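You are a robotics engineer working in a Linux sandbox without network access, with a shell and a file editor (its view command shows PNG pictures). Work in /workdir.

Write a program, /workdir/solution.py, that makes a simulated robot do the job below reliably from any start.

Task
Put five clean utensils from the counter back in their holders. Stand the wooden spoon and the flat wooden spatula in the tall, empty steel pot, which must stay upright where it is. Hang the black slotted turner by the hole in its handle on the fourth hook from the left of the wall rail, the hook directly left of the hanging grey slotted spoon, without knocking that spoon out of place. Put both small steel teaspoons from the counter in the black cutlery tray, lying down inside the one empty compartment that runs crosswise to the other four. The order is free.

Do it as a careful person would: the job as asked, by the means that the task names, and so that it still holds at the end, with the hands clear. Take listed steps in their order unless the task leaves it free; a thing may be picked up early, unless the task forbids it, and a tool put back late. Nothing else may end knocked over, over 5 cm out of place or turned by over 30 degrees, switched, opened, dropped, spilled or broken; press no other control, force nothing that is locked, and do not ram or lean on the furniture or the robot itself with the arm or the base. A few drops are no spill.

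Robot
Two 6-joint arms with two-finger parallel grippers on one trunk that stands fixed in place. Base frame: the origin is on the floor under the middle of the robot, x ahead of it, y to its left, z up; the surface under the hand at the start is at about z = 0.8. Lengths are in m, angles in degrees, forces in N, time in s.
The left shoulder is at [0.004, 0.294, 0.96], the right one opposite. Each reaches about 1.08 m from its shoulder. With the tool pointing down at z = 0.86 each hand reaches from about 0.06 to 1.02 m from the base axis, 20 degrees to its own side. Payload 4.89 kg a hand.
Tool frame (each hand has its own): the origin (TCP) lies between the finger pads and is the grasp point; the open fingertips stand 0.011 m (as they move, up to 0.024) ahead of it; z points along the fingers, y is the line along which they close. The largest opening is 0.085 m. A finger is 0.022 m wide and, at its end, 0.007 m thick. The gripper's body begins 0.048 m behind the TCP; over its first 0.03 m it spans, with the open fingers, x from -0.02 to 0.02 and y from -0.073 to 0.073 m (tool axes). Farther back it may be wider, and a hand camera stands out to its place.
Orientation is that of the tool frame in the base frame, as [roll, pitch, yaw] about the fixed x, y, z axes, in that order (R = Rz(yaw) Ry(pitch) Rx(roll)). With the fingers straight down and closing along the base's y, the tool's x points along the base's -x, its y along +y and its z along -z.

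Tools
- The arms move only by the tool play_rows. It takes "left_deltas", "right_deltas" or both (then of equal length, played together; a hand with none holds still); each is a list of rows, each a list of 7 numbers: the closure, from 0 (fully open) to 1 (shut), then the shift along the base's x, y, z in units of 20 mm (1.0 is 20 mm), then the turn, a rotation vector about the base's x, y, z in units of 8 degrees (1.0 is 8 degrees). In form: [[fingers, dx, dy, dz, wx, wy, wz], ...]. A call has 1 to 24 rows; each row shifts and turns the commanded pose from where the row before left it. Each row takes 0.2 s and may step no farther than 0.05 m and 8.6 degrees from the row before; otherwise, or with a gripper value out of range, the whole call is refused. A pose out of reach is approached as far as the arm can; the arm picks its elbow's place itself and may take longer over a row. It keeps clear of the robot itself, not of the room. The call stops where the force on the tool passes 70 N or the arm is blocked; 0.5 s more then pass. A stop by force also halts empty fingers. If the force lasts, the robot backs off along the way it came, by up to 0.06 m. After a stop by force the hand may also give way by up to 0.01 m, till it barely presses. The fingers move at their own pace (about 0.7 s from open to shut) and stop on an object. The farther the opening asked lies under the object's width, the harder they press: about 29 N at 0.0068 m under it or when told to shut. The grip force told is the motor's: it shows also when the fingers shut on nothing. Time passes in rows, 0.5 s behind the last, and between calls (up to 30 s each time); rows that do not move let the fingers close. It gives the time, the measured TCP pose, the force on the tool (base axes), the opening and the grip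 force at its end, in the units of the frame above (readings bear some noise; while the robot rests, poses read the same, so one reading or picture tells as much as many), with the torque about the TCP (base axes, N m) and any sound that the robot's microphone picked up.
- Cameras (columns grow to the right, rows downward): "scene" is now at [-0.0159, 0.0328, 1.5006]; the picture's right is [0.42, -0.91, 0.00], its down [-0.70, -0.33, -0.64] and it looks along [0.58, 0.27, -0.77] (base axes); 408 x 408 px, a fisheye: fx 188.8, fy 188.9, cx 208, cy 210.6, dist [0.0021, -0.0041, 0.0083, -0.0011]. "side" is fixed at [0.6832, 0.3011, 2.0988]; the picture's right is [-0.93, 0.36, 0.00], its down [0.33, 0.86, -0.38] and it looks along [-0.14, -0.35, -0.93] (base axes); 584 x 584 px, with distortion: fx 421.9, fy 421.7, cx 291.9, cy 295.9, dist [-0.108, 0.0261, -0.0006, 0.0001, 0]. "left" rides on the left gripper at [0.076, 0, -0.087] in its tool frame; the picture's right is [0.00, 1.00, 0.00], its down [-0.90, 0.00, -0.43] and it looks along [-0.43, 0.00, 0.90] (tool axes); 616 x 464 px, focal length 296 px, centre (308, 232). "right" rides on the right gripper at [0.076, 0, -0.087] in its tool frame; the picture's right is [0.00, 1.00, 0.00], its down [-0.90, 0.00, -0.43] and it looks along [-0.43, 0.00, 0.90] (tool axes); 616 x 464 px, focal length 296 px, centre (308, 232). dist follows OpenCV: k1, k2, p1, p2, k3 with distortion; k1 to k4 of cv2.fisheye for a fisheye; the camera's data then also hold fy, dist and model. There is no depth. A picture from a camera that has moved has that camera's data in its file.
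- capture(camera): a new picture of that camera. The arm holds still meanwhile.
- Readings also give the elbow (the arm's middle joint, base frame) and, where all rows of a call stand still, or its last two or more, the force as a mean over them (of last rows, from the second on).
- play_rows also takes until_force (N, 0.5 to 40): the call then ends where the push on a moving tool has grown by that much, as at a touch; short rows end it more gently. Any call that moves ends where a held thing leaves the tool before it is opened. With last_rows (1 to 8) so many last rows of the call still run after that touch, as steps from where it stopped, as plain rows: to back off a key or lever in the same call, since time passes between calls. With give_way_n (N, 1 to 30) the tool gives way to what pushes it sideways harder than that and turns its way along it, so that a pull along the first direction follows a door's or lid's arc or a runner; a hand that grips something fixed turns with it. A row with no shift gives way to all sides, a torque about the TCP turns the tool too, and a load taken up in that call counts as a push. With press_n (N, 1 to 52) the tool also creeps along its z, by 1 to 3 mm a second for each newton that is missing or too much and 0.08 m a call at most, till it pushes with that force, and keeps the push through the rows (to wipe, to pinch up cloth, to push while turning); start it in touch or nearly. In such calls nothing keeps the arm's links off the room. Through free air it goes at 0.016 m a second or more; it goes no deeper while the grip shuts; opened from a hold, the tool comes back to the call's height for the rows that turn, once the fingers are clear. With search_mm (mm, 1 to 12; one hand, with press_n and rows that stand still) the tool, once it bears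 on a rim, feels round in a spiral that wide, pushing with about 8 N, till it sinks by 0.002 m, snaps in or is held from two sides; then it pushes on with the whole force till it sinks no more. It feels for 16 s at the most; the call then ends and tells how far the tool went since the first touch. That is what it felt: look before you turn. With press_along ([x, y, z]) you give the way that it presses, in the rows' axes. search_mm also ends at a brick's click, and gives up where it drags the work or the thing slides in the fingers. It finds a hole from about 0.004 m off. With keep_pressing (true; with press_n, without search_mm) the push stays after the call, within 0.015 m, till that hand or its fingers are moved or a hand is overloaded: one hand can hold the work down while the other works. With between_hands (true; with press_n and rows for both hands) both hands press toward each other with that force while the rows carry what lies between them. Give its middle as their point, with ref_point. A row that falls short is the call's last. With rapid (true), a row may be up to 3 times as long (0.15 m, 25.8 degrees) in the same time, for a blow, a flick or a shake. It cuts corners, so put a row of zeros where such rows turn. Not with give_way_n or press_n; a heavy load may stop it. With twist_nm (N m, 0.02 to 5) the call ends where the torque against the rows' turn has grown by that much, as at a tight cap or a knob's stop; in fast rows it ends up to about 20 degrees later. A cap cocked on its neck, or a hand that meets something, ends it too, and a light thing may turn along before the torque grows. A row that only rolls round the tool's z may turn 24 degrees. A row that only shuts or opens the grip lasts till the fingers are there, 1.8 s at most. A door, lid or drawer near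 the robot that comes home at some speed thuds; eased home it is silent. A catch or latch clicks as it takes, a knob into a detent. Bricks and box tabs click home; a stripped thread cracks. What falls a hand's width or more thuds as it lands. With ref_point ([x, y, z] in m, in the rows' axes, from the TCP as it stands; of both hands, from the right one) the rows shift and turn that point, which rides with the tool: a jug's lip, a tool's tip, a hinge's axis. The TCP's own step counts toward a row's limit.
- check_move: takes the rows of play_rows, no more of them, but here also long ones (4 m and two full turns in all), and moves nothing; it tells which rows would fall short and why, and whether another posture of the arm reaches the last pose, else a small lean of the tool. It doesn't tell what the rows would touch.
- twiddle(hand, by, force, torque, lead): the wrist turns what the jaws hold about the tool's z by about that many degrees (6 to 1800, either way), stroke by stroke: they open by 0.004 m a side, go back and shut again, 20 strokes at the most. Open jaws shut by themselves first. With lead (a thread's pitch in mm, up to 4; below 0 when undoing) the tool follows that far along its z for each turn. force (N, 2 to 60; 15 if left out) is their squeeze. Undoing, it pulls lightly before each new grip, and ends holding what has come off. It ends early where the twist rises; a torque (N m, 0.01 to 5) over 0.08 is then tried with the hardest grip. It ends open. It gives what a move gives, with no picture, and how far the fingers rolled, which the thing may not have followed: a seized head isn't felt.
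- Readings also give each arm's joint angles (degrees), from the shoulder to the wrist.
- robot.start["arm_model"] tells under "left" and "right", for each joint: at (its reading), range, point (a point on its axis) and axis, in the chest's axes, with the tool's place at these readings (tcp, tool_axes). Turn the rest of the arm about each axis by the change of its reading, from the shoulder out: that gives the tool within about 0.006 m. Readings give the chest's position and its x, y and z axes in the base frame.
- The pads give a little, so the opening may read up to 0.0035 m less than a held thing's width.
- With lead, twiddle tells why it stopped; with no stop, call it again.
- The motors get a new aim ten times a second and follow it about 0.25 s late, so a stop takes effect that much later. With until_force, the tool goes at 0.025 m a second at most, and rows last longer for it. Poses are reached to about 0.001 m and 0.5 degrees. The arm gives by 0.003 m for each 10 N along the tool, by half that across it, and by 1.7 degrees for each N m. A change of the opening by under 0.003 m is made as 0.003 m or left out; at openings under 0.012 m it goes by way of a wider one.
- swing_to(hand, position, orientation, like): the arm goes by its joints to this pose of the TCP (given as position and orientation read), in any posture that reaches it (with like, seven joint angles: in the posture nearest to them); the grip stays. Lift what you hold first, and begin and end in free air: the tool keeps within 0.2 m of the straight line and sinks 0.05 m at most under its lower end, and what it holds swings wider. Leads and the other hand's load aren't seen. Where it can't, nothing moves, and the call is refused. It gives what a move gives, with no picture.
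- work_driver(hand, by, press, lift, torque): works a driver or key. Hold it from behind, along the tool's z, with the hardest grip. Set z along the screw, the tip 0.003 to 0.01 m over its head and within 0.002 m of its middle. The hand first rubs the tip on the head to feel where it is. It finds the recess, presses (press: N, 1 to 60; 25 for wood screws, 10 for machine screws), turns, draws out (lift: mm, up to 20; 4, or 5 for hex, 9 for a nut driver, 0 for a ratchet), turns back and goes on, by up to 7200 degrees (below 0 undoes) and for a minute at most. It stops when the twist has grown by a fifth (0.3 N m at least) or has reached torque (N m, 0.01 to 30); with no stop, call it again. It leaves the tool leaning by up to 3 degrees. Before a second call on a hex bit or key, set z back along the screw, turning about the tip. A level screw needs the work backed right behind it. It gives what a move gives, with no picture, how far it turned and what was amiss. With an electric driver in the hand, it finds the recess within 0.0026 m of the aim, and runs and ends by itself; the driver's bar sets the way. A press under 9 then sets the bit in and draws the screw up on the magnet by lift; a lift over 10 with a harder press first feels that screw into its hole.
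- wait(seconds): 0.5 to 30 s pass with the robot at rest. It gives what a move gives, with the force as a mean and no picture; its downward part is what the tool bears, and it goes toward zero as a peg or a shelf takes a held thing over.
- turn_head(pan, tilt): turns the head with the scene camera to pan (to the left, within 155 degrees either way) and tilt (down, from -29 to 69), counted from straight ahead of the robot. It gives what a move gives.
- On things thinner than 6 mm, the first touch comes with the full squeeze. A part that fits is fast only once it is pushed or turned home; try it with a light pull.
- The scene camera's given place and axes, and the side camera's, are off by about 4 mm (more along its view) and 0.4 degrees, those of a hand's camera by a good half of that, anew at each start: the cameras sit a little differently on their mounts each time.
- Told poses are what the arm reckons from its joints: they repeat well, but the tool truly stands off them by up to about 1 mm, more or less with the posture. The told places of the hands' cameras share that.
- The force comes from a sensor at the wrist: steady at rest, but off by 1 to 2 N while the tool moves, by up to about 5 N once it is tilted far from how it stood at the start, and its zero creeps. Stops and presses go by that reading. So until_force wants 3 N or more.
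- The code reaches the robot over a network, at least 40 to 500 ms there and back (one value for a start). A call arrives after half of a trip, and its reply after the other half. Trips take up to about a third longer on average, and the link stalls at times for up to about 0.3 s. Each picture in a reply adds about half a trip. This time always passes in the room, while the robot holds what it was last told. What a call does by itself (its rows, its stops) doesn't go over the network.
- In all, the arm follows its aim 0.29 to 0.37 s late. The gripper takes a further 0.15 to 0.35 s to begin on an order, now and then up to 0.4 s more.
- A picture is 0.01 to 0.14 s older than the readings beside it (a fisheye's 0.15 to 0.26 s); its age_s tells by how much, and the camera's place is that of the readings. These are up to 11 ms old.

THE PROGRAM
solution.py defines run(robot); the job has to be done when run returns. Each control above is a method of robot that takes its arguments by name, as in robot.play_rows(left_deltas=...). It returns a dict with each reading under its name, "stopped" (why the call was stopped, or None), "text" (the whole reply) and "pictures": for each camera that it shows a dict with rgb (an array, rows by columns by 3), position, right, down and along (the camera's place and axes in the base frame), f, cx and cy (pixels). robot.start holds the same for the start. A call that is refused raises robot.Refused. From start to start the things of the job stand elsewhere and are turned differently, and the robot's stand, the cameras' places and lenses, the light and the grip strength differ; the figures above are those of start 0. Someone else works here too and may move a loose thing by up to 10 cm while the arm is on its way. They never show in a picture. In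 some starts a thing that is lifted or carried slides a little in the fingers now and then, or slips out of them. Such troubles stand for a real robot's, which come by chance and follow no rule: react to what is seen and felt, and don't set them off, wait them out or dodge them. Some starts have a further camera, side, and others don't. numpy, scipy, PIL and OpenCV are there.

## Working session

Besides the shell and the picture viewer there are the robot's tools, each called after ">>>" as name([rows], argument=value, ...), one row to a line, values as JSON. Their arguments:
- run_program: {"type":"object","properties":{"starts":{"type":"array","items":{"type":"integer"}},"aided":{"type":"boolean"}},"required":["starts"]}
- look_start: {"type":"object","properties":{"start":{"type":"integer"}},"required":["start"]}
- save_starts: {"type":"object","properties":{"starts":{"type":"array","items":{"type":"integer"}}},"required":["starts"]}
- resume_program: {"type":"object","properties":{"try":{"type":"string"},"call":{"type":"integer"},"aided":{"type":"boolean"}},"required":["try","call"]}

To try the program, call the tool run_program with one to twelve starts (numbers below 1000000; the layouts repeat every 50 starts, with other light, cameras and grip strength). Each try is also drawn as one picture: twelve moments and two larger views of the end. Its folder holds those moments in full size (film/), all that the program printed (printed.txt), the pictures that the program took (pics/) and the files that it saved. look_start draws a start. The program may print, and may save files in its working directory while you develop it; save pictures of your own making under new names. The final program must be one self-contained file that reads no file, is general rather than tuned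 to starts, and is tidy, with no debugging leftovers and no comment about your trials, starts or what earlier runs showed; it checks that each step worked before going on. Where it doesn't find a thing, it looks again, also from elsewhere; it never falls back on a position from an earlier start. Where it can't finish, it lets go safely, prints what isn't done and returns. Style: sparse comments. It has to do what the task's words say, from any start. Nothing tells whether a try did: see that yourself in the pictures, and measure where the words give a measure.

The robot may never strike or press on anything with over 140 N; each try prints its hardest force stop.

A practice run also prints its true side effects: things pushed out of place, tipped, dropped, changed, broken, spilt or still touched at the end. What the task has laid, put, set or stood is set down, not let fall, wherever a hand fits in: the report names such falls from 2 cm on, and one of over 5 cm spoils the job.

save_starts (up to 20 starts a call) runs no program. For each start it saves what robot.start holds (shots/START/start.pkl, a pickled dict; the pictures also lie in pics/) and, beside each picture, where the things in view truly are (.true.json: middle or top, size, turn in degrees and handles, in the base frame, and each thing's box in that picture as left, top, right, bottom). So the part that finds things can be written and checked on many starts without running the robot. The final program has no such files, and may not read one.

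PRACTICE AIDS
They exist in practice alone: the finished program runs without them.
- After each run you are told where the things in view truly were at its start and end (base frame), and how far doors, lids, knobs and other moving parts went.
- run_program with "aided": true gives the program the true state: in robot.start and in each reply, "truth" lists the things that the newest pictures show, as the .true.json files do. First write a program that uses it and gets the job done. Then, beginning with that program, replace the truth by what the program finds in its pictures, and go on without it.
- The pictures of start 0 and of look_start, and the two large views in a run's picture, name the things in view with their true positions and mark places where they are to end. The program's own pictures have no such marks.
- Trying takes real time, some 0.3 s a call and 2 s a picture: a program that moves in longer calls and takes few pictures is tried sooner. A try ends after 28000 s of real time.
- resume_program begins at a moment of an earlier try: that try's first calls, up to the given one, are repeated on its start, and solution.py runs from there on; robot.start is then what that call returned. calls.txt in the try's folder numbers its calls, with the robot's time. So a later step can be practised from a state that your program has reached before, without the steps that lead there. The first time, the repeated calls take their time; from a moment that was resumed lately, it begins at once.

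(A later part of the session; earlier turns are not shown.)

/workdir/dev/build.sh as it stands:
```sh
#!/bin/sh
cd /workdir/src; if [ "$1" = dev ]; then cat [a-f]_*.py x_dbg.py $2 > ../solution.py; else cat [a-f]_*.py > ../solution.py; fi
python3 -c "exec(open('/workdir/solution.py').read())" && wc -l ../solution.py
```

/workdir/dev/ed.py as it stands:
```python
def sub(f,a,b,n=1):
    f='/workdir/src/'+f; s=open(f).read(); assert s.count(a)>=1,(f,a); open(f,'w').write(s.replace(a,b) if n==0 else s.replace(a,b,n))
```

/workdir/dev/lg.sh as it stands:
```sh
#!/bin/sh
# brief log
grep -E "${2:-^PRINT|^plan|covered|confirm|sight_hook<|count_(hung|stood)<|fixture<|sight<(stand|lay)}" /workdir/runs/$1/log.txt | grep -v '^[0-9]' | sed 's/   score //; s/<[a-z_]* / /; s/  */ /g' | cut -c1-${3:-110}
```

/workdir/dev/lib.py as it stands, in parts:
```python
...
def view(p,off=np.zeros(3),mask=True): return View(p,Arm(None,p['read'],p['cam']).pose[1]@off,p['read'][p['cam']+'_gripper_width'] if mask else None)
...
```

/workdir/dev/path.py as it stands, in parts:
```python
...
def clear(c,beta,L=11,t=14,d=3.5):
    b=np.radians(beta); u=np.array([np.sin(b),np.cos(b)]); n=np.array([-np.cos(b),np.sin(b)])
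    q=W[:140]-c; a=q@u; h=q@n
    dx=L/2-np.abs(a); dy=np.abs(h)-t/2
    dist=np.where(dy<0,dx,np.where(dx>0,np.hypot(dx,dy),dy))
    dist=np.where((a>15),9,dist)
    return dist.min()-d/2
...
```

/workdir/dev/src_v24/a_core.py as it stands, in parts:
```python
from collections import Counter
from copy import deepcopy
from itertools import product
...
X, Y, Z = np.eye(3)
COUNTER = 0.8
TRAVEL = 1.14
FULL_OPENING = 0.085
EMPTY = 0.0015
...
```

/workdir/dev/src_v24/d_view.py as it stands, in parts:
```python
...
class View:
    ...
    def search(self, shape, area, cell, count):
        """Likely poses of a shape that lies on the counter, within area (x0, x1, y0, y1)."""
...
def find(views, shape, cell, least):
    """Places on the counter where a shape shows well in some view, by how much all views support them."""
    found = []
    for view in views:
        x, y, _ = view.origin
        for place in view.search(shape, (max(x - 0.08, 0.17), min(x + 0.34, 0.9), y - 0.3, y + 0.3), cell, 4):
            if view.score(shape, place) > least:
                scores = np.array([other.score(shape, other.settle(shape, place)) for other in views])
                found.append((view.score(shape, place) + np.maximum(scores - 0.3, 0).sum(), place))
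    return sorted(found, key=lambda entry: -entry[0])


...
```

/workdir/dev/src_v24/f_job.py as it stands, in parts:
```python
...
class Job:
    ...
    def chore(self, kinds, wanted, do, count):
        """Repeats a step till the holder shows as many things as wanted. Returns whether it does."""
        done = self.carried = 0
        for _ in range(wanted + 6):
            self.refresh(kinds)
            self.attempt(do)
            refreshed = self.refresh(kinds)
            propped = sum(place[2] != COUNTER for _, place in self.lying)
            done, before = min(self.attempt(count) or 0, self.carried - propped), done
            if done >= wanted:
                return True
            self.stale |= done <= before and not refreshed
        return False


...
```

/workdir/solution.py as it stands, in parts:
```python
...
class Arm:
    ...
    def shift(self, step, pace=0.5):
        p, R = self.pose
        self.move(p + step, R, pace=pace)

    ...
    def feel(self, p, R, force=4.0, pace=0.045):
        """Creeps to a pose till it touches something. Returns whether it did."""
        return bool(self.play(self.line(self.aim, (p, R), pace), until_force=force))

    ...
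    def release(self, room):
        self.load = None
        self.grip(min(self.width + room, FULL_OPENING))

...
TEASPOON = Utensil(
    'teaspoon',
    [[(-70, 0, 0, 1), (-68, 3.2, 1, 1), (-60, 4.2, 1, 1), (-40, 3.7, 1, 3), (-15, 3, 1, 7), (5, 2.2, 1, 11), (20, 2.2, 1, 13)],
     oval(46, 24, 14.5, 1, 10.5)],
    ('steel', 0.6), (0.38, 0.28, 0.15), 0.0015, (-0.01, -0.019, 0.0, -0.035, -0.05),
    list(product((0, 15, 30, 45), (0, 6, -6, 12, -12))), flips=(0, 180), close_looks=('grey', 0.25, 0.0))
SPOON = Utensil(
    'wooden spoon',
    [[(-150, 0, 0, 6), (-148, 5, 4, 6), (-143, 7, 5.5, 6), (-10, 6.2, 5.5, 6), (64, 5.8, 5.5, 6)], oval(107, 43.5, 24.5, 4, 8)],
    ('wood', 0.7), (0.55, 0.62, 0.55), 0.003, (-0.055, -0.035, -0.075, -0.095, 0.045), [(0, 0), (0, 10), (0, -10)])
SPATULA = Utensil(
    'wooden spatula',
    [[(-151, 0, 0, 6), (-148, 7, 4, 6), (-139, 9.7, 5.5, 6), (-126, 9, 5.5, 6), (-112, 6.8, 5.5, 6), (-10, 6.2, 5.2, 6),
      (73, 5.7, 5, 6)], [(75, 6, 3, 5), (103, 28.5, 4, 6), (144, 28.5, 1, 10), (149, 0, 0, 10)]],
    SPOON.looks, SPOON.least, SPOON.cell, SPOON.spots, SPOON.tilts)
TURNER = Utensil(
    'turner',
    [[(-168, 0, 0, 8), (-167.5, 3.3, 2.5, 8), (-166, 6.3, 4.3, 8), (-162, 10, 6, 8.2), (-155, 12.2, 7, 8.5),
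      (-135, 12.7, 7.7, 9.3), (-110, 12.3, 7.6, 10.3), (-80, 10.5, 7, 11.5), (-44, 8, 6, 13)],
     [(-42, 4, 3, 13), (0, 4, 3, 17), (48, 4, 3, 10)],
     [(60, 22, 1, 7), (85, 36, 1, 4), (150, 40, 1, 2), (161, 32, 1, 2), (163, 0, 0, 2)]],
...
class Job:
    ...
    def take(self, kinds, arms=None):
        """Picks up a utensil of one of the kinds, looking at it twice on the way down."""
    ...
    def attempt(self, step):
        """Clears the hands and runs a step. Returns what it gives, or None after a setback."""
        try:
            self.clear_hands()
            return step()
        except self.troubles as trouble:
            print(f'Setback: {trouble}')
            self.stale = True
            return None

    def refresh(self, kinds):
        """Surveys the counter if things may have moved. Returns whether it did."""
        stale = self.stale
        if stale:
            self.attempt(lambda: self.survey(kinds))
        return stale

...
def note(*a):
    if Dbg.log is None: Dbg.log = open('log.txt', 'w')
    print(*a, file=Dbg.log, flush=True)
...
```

```bash
cd /workdir; dev/lg.sh 025_start102 '^plan tea|Setback'; cat > src/x_hold.py <<'E'

def run(robot):
    job = Job(robot); kinds = [TURNER, TEASPOON, SPATULA, SPOON]
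    for i in range(20):
        job.refresh(kinds); job.misses.clear()
        spot = (0.004, -0.01)[i % 2]; TEASPOON.spots = (spot,)
        state = ['missed']
        def do():
            job.lying.sort(key=lambda e: np.linalg.norm(e[1][:2] - (0.6, 0.0)))
            c = job.carried
            try: arm = job.take([TEASPOON])
            except Setback:
                if job.carried > c: state[0] = 'lift'
                raise
            state[0] = 'late'; g = arm.load; w = arm.width
            for d in (-0.05, 0.05, -0.05): arm.shift(X * d, pace=0.15)
            arm.shift(X * 0.05 - Z * 0.07, pace=0.3)
            p, R = g.touch; arm.feel(p - Z * 0.004, R, pace=0.07)
            state[0] = f'ok {w:.4f} {arm.width:.4f}'
            arm.shift(Z * 0.002); arm.release(0.01); job.lying.append((TEASPOON, g.place))
        job.attempt(do); note('PRINT RESULT', spot, state[0])
        for arm in job.arms: arm.lost = None
E
dev/build.sh dev x_hold.py; sed -i "s/print(f'Setback: {trouble}')/note(f'PRINT Setback: {trouble}')/" solution.py
```

```text
plan teaspoon [ 0.5978 -0.1538 0.8 92.9706 0. ] right (0, 0.004, (0, 0)) 7.5
plan teaspoon [ 0.5972 -0.1549 0.8 93.3589 0. ] right (0, 0.004, (0, 0)) 7.5
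plan teaspoon [ 0.5654 0.0948 0.8 171.0298 0. ] left (0, -0.012, (15, 0)) 4.9
plan teaspoon [ 0.5657 0.0958 0.8 170.643 0. ] left (0, -0.012, (15, 0)) 4.8
PRINT Setback: the grip failed at the teaspoon
plan teaspoon [ 0.583 0.0413 0.8 164.2204 0. ] left (0, 0.004, (0, 0)) 8.0
plan teaspoon [ 0.5822 0.0422 0.8 163.8329 0. ] left (0, 0.004, (0, 0)) 8.0
1133 ../solution.py
```

>>> run_program(starts=[31,37,100,36], aided=true)

```text
start 31: the program ran to its end; ended at 1240 s after 502 calls; force stops 0; side effects: none; picture: runs/027_start31/film.png
truly, at the start (base frame, m): wooden spoon middle [0.37, 0.12, 0.808], turned -90.0 degrees; oil pot top [0.649, 0.189, 0.804], turned 23.0 degrees; wooden spatula middle [0.287, 0.143, 0.806], turned -84.0 degrees; turner middle [0.59, -0.01, 0.81], turned 180.0 degrees; fourth utensil rail hook top [0.937, -0.057, 1.405], turned -90.0 degrees; teaspoon middle [0.55, 0.08, 0.807], turned 180.0 degrees; cutlery tray top [0.44, -0.092, 0.804], turned 0.0 degrees; teaspoon middle [0.628, -0.218, 0.807], turned 80.0 degrees; slotted spoon middle [0.938, -0.15, 1.247], turned 173.0 degrees
truly, at the end (base frame, m): wooden spoon middle [0.37, 0.12, 0.808], turned -90.0 degrees; oil pot top [0.649, 0.189, 0.804], turned 23.0 degrees; wooden spatula middle [0.287, 0.143, 0.806], turned -84.0 degrees; turner middle [0.59, -0.01, 0.81], turned 180.0 degrees; fourth utensil rail hook top [0.937, -0.057, 1.405], turned -90.0 degrees; teaspoon middle [0.607, 0.082, 0.807], turned -166.0 degrees; cutlery tray top [0.44, -0.092, 0.804], turned 0.0 degrees; teaspoon middle [0.628, -0.218, 0.807], turned 80.0 degrees; slotted spoon middle [0.938, -0.15, 1.247], turned 173.0 degrees; steel pot for used oil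 middle [0.649, 0.189, 0.858], turned 23.0 degrees; top right unit drawer middle [0.561, -0.09, 0.681], slid to 0.0 (shut 0.0, open 0.595); marinated drumstick middle [0.82, 0.184, 0.826], turned -89.0 degrees; egg middle [0.847, -0.034, 0.824], turned 140.0 degrees; marinated drumstick middle [0.863, 0.184, 0.824], turned 92.0 degrees; marinade bowl middle [0.865, 0.185, 0.832], turned -90.0 degrees; egg dish middle [0.875, -0.035, 0.815], turned -90.0 degrees
truly, parts that move: right burner knob turns from 0 (shut) to 170 (open) degrees: -0 at the start, -0 to -0 on the way, -0 at the end; middle burner knob turns from 0 (shut) to 170 (open) degrees: -0 at the start, -0 to -0 on the way, -0 at the end; kitchen scale tare button slides from 0 (shut) to 2 (open) mm: -0 at the start, -0 to -0 on the way, -0 at the end; top right unit drawer slides from 0 (shut) to 595 (open) mm: 0 at the start, 0 to 0 on the way, 0 at the end; socket switch turns from -7 (shut) to 7 (open) degrees: -7 at the start, -7 to -7 on the way, -7 at the end

start 37: the program ran to its end; ended at 1393 s after 564 calls; force stops 0; side effects: none; picture: runs/027_start37/film.png
truly, at the start (base frame, m): wooden spoon middle [0.32, 0.12, 0.808], turned -90.0 degrees; oil pot top [0.557, 0.24, 0.804], turned 85.0 degrees; wooden spatula middle [0.24, 0.12, 0.806], turned -90.0 degrees; turner middle [0.54, -0.01, 0.81], turned 180.0 degrees; fourth utensil rail hook top [0.887, -0.057, 1.405], turned -90.0 degrees; teaspoon middle [0.488, 0.091, 0.807], turned 8.0 degrees; cutlery tray top [0.39, -0.092, 0.804], turned 0.0 degrees; teaspoon middle [0.611, -0.219, 0.807], turned 79.0 degrees; slotted spoon middle [0.888, -0.15, 1.247], turned 173.0 degrees
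truly, at the end (base frame, m): wooden spoon middle [0.321, 0.12, 0.808], turned -90.0 degrees; oil pot top [0.557, 0.24, 0.804], turned 85.0 degrees; wooden spatula middle [0.24, 0.12, 0.806], turned -90.0 degrees; turner middle [0.54, -0.01, 0.81], turned 180.0 degrees; fourth utensil rail hook top [0.887, -0.057, 1.405], turned -90.0 degrees; teaspoon middle [0.363, 0.054, 0.813], turned 17.0 degrees; cutlery tray top [0.39, -0.092, 0.804], turned 0.0 degrees; teaspoon middle [0.611, -0.225, 0.807], turned 79.0 degrees; slotted spoon middle [0.888, -0.15, 1.247], turned 173.0 degrees; kitchen scale tare button middle [0.709, -0.29, 0.819], slid to -0.0 (shut 0.0, open 0.002); soup spoon middle [0.479, -0.233, 0.813], turned 84.0 degrees; soup spoon middle [0.505, -0.293, 0.813], turned -96.0 degrees; kitchen scale middle [0.795, -0.235, 0.809], turned -90.0 degrees; spoon middle [0.412, -0.233, 0.813], turned 84.0 degrees; spoon middle [0.435, -0.293, 0.813], turned -96.0 degrees; cutlery tray middle [0.39, -0.23, 0.825], turned 0.0 degrees
truly, parts that move: right burner knob turns from 0 (shut) to 170 (open) degrees: -0 at the start, -0 to -0 on the way, -0 at the end; middle burner knob turns from 0 (shut) to 170 (open) degrees: -0 at the start, -0 to -0 on the way, -0 at the end; socket switch turns from -7 (shut) to 7 (open) degrees: -7 at the start, -7 to -7 on the way, -7 at the end; second socket switch turns from -7 (shut) to 7 (open) degrees: 7 at the start, 7 to 7 on the way, 7 at the end; kitchen scale tare button slides from 0 (shut) to 2 (open) mm: -0 at the start, -0 to -0 on the way, -0 at the end; top right unit drawer slides from 0 (shut) to 595 (open) mm: 0 at the start, 0 to 0 on the way, 0 at the end; second right unit drawer slides from 0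 (shut) to 595 (open) mm: 0 at the start, 0 to 0 on the way, 0 at the end

start 100: the program ran to its end; ended at 1139 s after 478 calls; force stops 0; side effects: none; picture: runs/027_start100/film.png
truly, at the start (base frame, m): wooden spoon middle [0.32, 0.12, 0.808], turned -90.0 degrees; oil pot top [0.511, 0.197, 0.804], turned -5.0 degrees; wooden spatula middle [0.24, 0.12, 0.806], turned -90.0 degrees; turner middle [0.54, -0.01, 0.81], turned -180.0 degrees; fourth utensil rail hook top [0.887, -0.057, 1.405], turned -90.0 degrees; teaspoon middle [0.663, 0.157, 0.807], turned 89.0 degrees; cutlery tray top [0.39, -0.092, 0.804], turned 0.0 degrees; teaspoon middle [0.584, -0.215, 0.807], turned -100.0 degrees; slotted spoon middle [0.888, -0.15, 1.247], turned 173.0 degrees
truly, at the end (base frame, m): wooden spoon middle [0.32, 0.12, 0.808], turned -90.0 degrees; oil pot top [0.511, 0.197, 0.804], turned -5.0 degrees; wooden spatula middle [0.24, 0.12, 0.806], turned -90.0 degrees; turner middle [0.54, -0.009, 0.81], turned -179.0 degrees; fourth utensil rail hook top [0.887, -0.057, 1.405], turned -90.0 degrees; teaspoon middle [0.664, 0.16, 0.807], turned 112.0 degrees; cutlery tray top [0.39, -0.092, 0.804], turned 0.0 degrees; teaspoon middle [0.609, -0.086, 0.807], turned -106.0 degrees; slotted spoon middle [0.888, -0.15, 1.247], turned 173.0 degrees; top right unit drawer middle [0.511, -0.09, 0.681], slid to 0.0 (shut 0.0, open 0.595); soup spoon middle [0.479, -0.233, 0.813], turned 84.0 degrees; egg middle [0.797, -0.034, 0.824], turned 140.0 degrees; egg dish middle [0.825, -0.035, 0.815], turned -90.0 degrees; egg middle [0.836, -0.06, 0.824], turned -93.0 degrees; spoon middle [0.412, -0.233, 0.813], turned 84.0 degrees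; kitchen scale tare button middle [0.709, -0.29, 0.819], slid to -0.0 (shut 0.0, open 0.002)
truly, parts that move: right burner knob turns from 0 (shut) to 170 (open) degrees: -0 at the start, -0 to -0 on the way, -0 at the end; middle burner knob turns from 0 (shut) to 170 (open) degrees: -0 at the start, -0 to -0 on the way, -0 at the end; socket switch turns from -7 (shut) to 7 (open) degrees: -7 at the start, -7 to -7 on the way, -7 at the end; second socket switch turns from -7 (shut) to 7 (open) degrees: 7 at the start, 7 to 7 on the way, 7 at the end; kitchen scale tare button slides from 0 (shut) to 2 (open) mm: -0 at the start, -0 to -0 on the way, -0 at the end; top right unit drawer slides from 0 (shut) to 595 (open) mm: 0 at the start, 0 to 0 on the way, 0 at the end

start 36: the program ran to its end; ended at 1210 s after 516 calls; force stops 0; side effects: none; picture: runs/027_start36/film.png
truly, at the start (base frame, m): wooden spoon middle [0.32, 0.12, 0.808], turned -90.0 degrees; oil pot top [0.476, 0.262, 0.804], turned 38.0 degrees; wooden spatula middle [0.237, 0.137, 0.806], turned 97.0 degrees; turner middle [0.54, -0.01, 0.81], turned -180.0 degrees; fourth utensil rail hook top [0.887, -0.057, 1.405], turned -90.0 degrees; teaspoon middle [0.61, 0.091, 0.807], turned -164.0 degrees; cutlery tray top [0.39, -0.092, 0.804], turned 0.0 degrees; teaspoon middle [0.617, -0.151, 0.807], turned -115.0 degrees; slotted spoon middle [0.888, -0.15, 1.247], turned 173.0 degrees; soup spoon middle [0.505, -0.293, 0.813], turned -96.0 degrees; soup spoon middle [0.479, -0.233, 0.813], turned 84.0 degrees; spoon middle [0.436, -0.293, 0.813], turned -96.0 degrees; cutlery tray middle [0.39, -0.23, 0.825], turned 0.0 degrees; spoon middle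 [0.412, -0.233, 0.813], turned 84.0 degrees; fork middle [0.369, -0.263, 0.815], turned 89.0 degrees; sponge middle [0.488, -0.445, 0.816]
truly, at the end (base frame, m): wooden spoon middle [0.32, 0.12, 0.808], turned -90.0 degrees; oil pot top [0.476, 0.262, 0.804], turned 38.0 degrees; wooden spatula middle [0.237, 0.137, 0.806], turned 97.0 degrees; turner middle [0.54, -0.01, 0.81], turned -180.0 degrees; fourth utensil rail hook top [0.887, -0.057, 1.405], turned -90.0 degrees; teaspoon middle [0.49, 0.106, 0.807], turned 166.0 degrees; cutlery tray top [0.39, -0.092, 0.804], turned 0.0 degrees; teaspoon middle [0.621, -0.131, 0.807], turned -111.0 degrees; slotted spoon middle [0.888, -0.15, 1.247], turned 173.0 degrees; soup spoon middle [0.479, -0.233, 0.813], turned 84.0 degrees; top right unit drawer middle [0.511, -0.09, 0.681], slid to 0.0 (shut 0.0, open 0.595); kitchen scale tare button middle [0.709, -0.29, 0.819], slid to -0.0 (shut 0.0, open 0.002); egg middle [0.797, -0.034, 0.824], turned 140.0 degrees; kitchen scale middle [0.795, -0.235, 0.809], turned -90.0 degrees; egg middle [0.836, -0.06, 0.824], turned -93.0 degrees; egg dish middle [0.825, -0.035, 0.815], turned -90.0 degrees
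truly, parts that move: right burner knob turns from 0 (shut) to 170 (open) degrees: -0 at the start, -0 to -0 on the way, -0 at the end; middle burner knob turns from 0 (shut) to 170 (open) degrees: -0 at the start, -0 to -0 on the way, -0 at the end; socket switch turns from -7 (shut) to 7 (open) degrees: -7 at the start, -7 to -7 on the way, -7 at the end; second socket switch turns from -7 (shut) to 7 (open) degrees: 7 at the start, 7 to 7 on the way, 7 at the end; kitchen scale tare button slides from 0 (shut) to 2 (open) mm: -0 at the start, -0 to -0 on the way, -0 at the end; top right unit drawer slides from 0 (shut) to 595 (open) mm: 0 at the start, 0 to 0 on the way, 0 at the end
```

```bash
cd /workdir; for d in runs/027_*; do echo $(basename $d) $(grep "RESULT" $d/log.txt | sed 's/PRINT RESULT //; s/ok 0.00\([0-9]*\) 0.00\([0-9]*\)/ok\1>\2/; s/0.004 /A:/; s/-0.01 /B:/' | tr '\n' ' '); grep Setback $d/log.txt | sort | uniq -c; done; cat runs/027_*/log.txt | grep RESULT | awk '{print $3,$4}' | sort | uniq -c
```

```text
027_start100 A:ok63>63 B:ok73>33 A:missed B:ok69>69 A:ok59>59 B:missed A:ok59>59 B:ok73>73 A:ok59>59 B:ok73>69 A:ok63>59 B:ok73>69 A:lift B:ok73>69 A:ok59>59 B:ok73>73 A:ok59>59 B:ok73>73 A:ok59>59 B:ok73>69
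      1 PRINT Setback: the grip failed at the teaspoon
      1 PRINT Setback: the teaspoon is not where it was
      1 PRINT Setback: the teaspoon slipped out
027_start31 A:lift B:ok70>70 A:ok62>62 B:ok70>27 A:missed B:ok27>27 A:missed B:lift A:ok62>62 B:ok70>70 A:ok62>62 B:ok70>70 A:ok62>59 B:lift A:ok59>59 B:ok31>31 A:missed B:ok62>62 A:ok62>62 B:ok66>66
      3 PRINT Setback: the teaspoon is not where it was
      3 PRINT Setback: the teaspoon slipped out
027_start36 A:missed B:ok71>71 A:late B:ok71>71 A:ok65>65 B:ok71>71 A:ok65>65 B:late A:lift B:ok71>71 A:ok65>28 B:ok71>71 A:ok65>31 B:missed A:ok65>65 B:ok71>71 A:ok65>59 B:ok71>71 A:lift B:ok71>71
      2 PRINT Setback: the teaspoon is not where it was
      4 PRINT Setback: the teaspoon slipped out
027_start37 A:lift B:lift A:ok60>60 B:ok72>72 A:ok64>64 B:ok72>72 A:ok64>64 B:ok72>72 A:lift B:late A:lift B:ok72>72 A:ok64>64 B:ok72>72 A:ok64>64 B:ok72>72 A:ok64>64 B:ok72>72 A:lift B:lift
      7 PRINT Setback: the teaspoon slipped out
      2 -0.01 late
      4 -0.01 lift
      2 -0.01 missed
     32 -0.01 ok
      1 0.004 late
      8 0.004 lift
      5 0.004 missed
     26 0.004 ok
```

```bash
cd /workdir/dev
python3 - <<'E'
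from ed import sub
sub('a_core.py', 'from collections import Counter\n', '''"""Hangs the turner on its hook, lays the teaspoons in the cutlery tray and stands the wooden utensils in the pot."""

from collections import Counter
''')
sub('a_core.py', 'COUNTER = 0.8\n', 'COUNTER = 0.8\nWORKTOP = (0.17, 0.9), (-0.55, 0.45)\n')
sub('d_view.py', '''        x, y, _ = view.origin
        for place in view.search(shape, (max(x - 0.08, 0.17), min(x + 0.34, 0.9), y - 0.3, y + 0.3), cell, 4):
''', '''        x, y, _ = view.origin
        area = np.r_[np.clip((x - 0.08, x + 0.34), *WORKTOP[0]), np.clip((y - 0.3, y + 0.3), *WORKTOP[1])]
        for place in view.search(shape, area, cell, 4):
''')
sub('f_job.py', 'range(wanted + 6)', 'range(wanted + 8)')
E
cd /workdir; dev/build.sh; awk 'length>120{print FNR": "length": "$0}' solution.py; python3 -m pyflakes solution.py 2>&1 | head; python3 -m pycodestyle --max-line-length=140 solution.py 2>&1 | head -3
```

```text
1041 ../solution.py
138: 136:         return 'fall short' not in self.robot.check_move(**self.rows(self.line(self.aim, over, 3) + self.line(over, (p, R), 2)))['text']
152: 127:             stopped = self.readings['stopped'] or (np.linalg.norm(miss) > 0.01 or np.linalg.norm(turn) > 4) and 'it fell short'
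213: 124:         return View(self.readings['pictures'][self.side], self.pose[1] @ self.camera_offset, self.width if masked else None)
271: 121:     quarters = [[bearing(a) * (radius - width / 2) + Z * height for a in range(q, q + 91, 6)] for q in range(0, 360, 90)]
295: 123:         return Shape([sides(part, R.T @ sight) for part in parts if len(part) > 1], *(looks or self.looks), step=step, R=R)
300: 127:     [[(-70, 0, 0, 1), (-68, 3.2, 1, 1), (-60, 4.2, 1, 1), (-40, 3.7, 1, 3), (-15, 3, 1, 7), (5, 2.2, 1, 11), (20, 2.2, 1, 13)],
306: 128:     [[(-150, 0, 0, 6), (-148, 5, 4, 6), (-143, 7, 5.5, 6), (-10, 6.2, 5.5, 6), (64, 5.8, 5.5, 6)], oval(107, 43.5, 24.5, 4, 8)],
327: 122:               [edge for x in (-68, 0, 68) for edge in ridge([(x, -165, 44), (x, 100, 44)], 3)]], polarity=0.3, step=0.005)
345: 121:     strokes = [[(-11, 42.5, -18), (-11, 42.5, 5)], [(-7, 42.5, 11), (7, 42.5, 11)], [(9.8, 43.5, 9.8), (9.8, 48.5, 9.8)],
392: 131:         cv2.fillConvexPoly(self.images.get(channel, self.clear), cv2.convexHull(np.rint(self.project(points)).astype(np.int32)), 0)
481: 128:     return np.concatenate([sum(view.agreement(shape, chunk, blur, axis).sum(1) for view in views) for chunk in chunks]).argmax()
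493: 125:         trials = pose + mix([np.linspace(-span, span, 2 * int(span / pixel / 2) + 1) * (span > 2 * pixel) for span in spans])
523: 125:     """Places near a point, with each end at whatever height, by how much better the views show a shape than earlier ones."""
532: 129:             tail, head = (end + np.outer(lift, view.origin - end) / (view.origin[2] - COUNTER) for end, lift in zip(ends, lifts))
583: 133:         cost = 9 + 0.15 * abs(tilt[0]) if self.drags else np.abs(np.subtract(tilt, self.utensil.tilts[0])) @ (0.15, 0.4) + flip / 200
683: 131:         found += [(support, kind, place) for kind in kinds for support, place in find(views, kind.lying, kind.cell, kind.least[0])]
687: 134:             if missing and support > 1 and not overlaps(kind.lying.at(place), (other.lying.at(there) for other, there in self.lying)):
692: 125:         """Places where a utensil that fell near a point leans on something, rather than lying flat or in the compartment."""
730: 130:         grasps.sort(key=lambda grasp: 2 * arms.index(grasp.arm) + 6 * self.misses[utensil, grasp.choice] - grasp.merit(obstacles))
792: 132:         way = max(ways, key=lambda way: sum(self.room(grasp.utensil, grasp.place + length * way) for length in (0.01, 0.02, 0.035)))
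799: 127:         places = [np.array([x, y, COUNTER, grasp.place[3], 0]) for x, y in product((0.34, 0.39, 0.44), (0.1, 0.15, 0.2, 0.25))]
834: 123:         seen = grasp.sight(view, HOLE + X * 0.03, (span, span, span / 2), 0.55, last=-80, looks=('grey', -1.0), step=0.001)
881: 124:         arm.move(*hand(tip + (-0.045, 0, 0), angle, heading), via=[hand(tip + (-0.12, 0, -0.08), angle, heading)], pace=0.7)
940: 123:         grid = np.stack(np.meshgrid(np.arange(-0.122, 0.123, 0.002), np.arange(-0.02, 0.021, 0.001), [0.004]), -1)[:, :, 0]
python3.13: No module named pyflakes
python3.13: No module named pycodestyle
```

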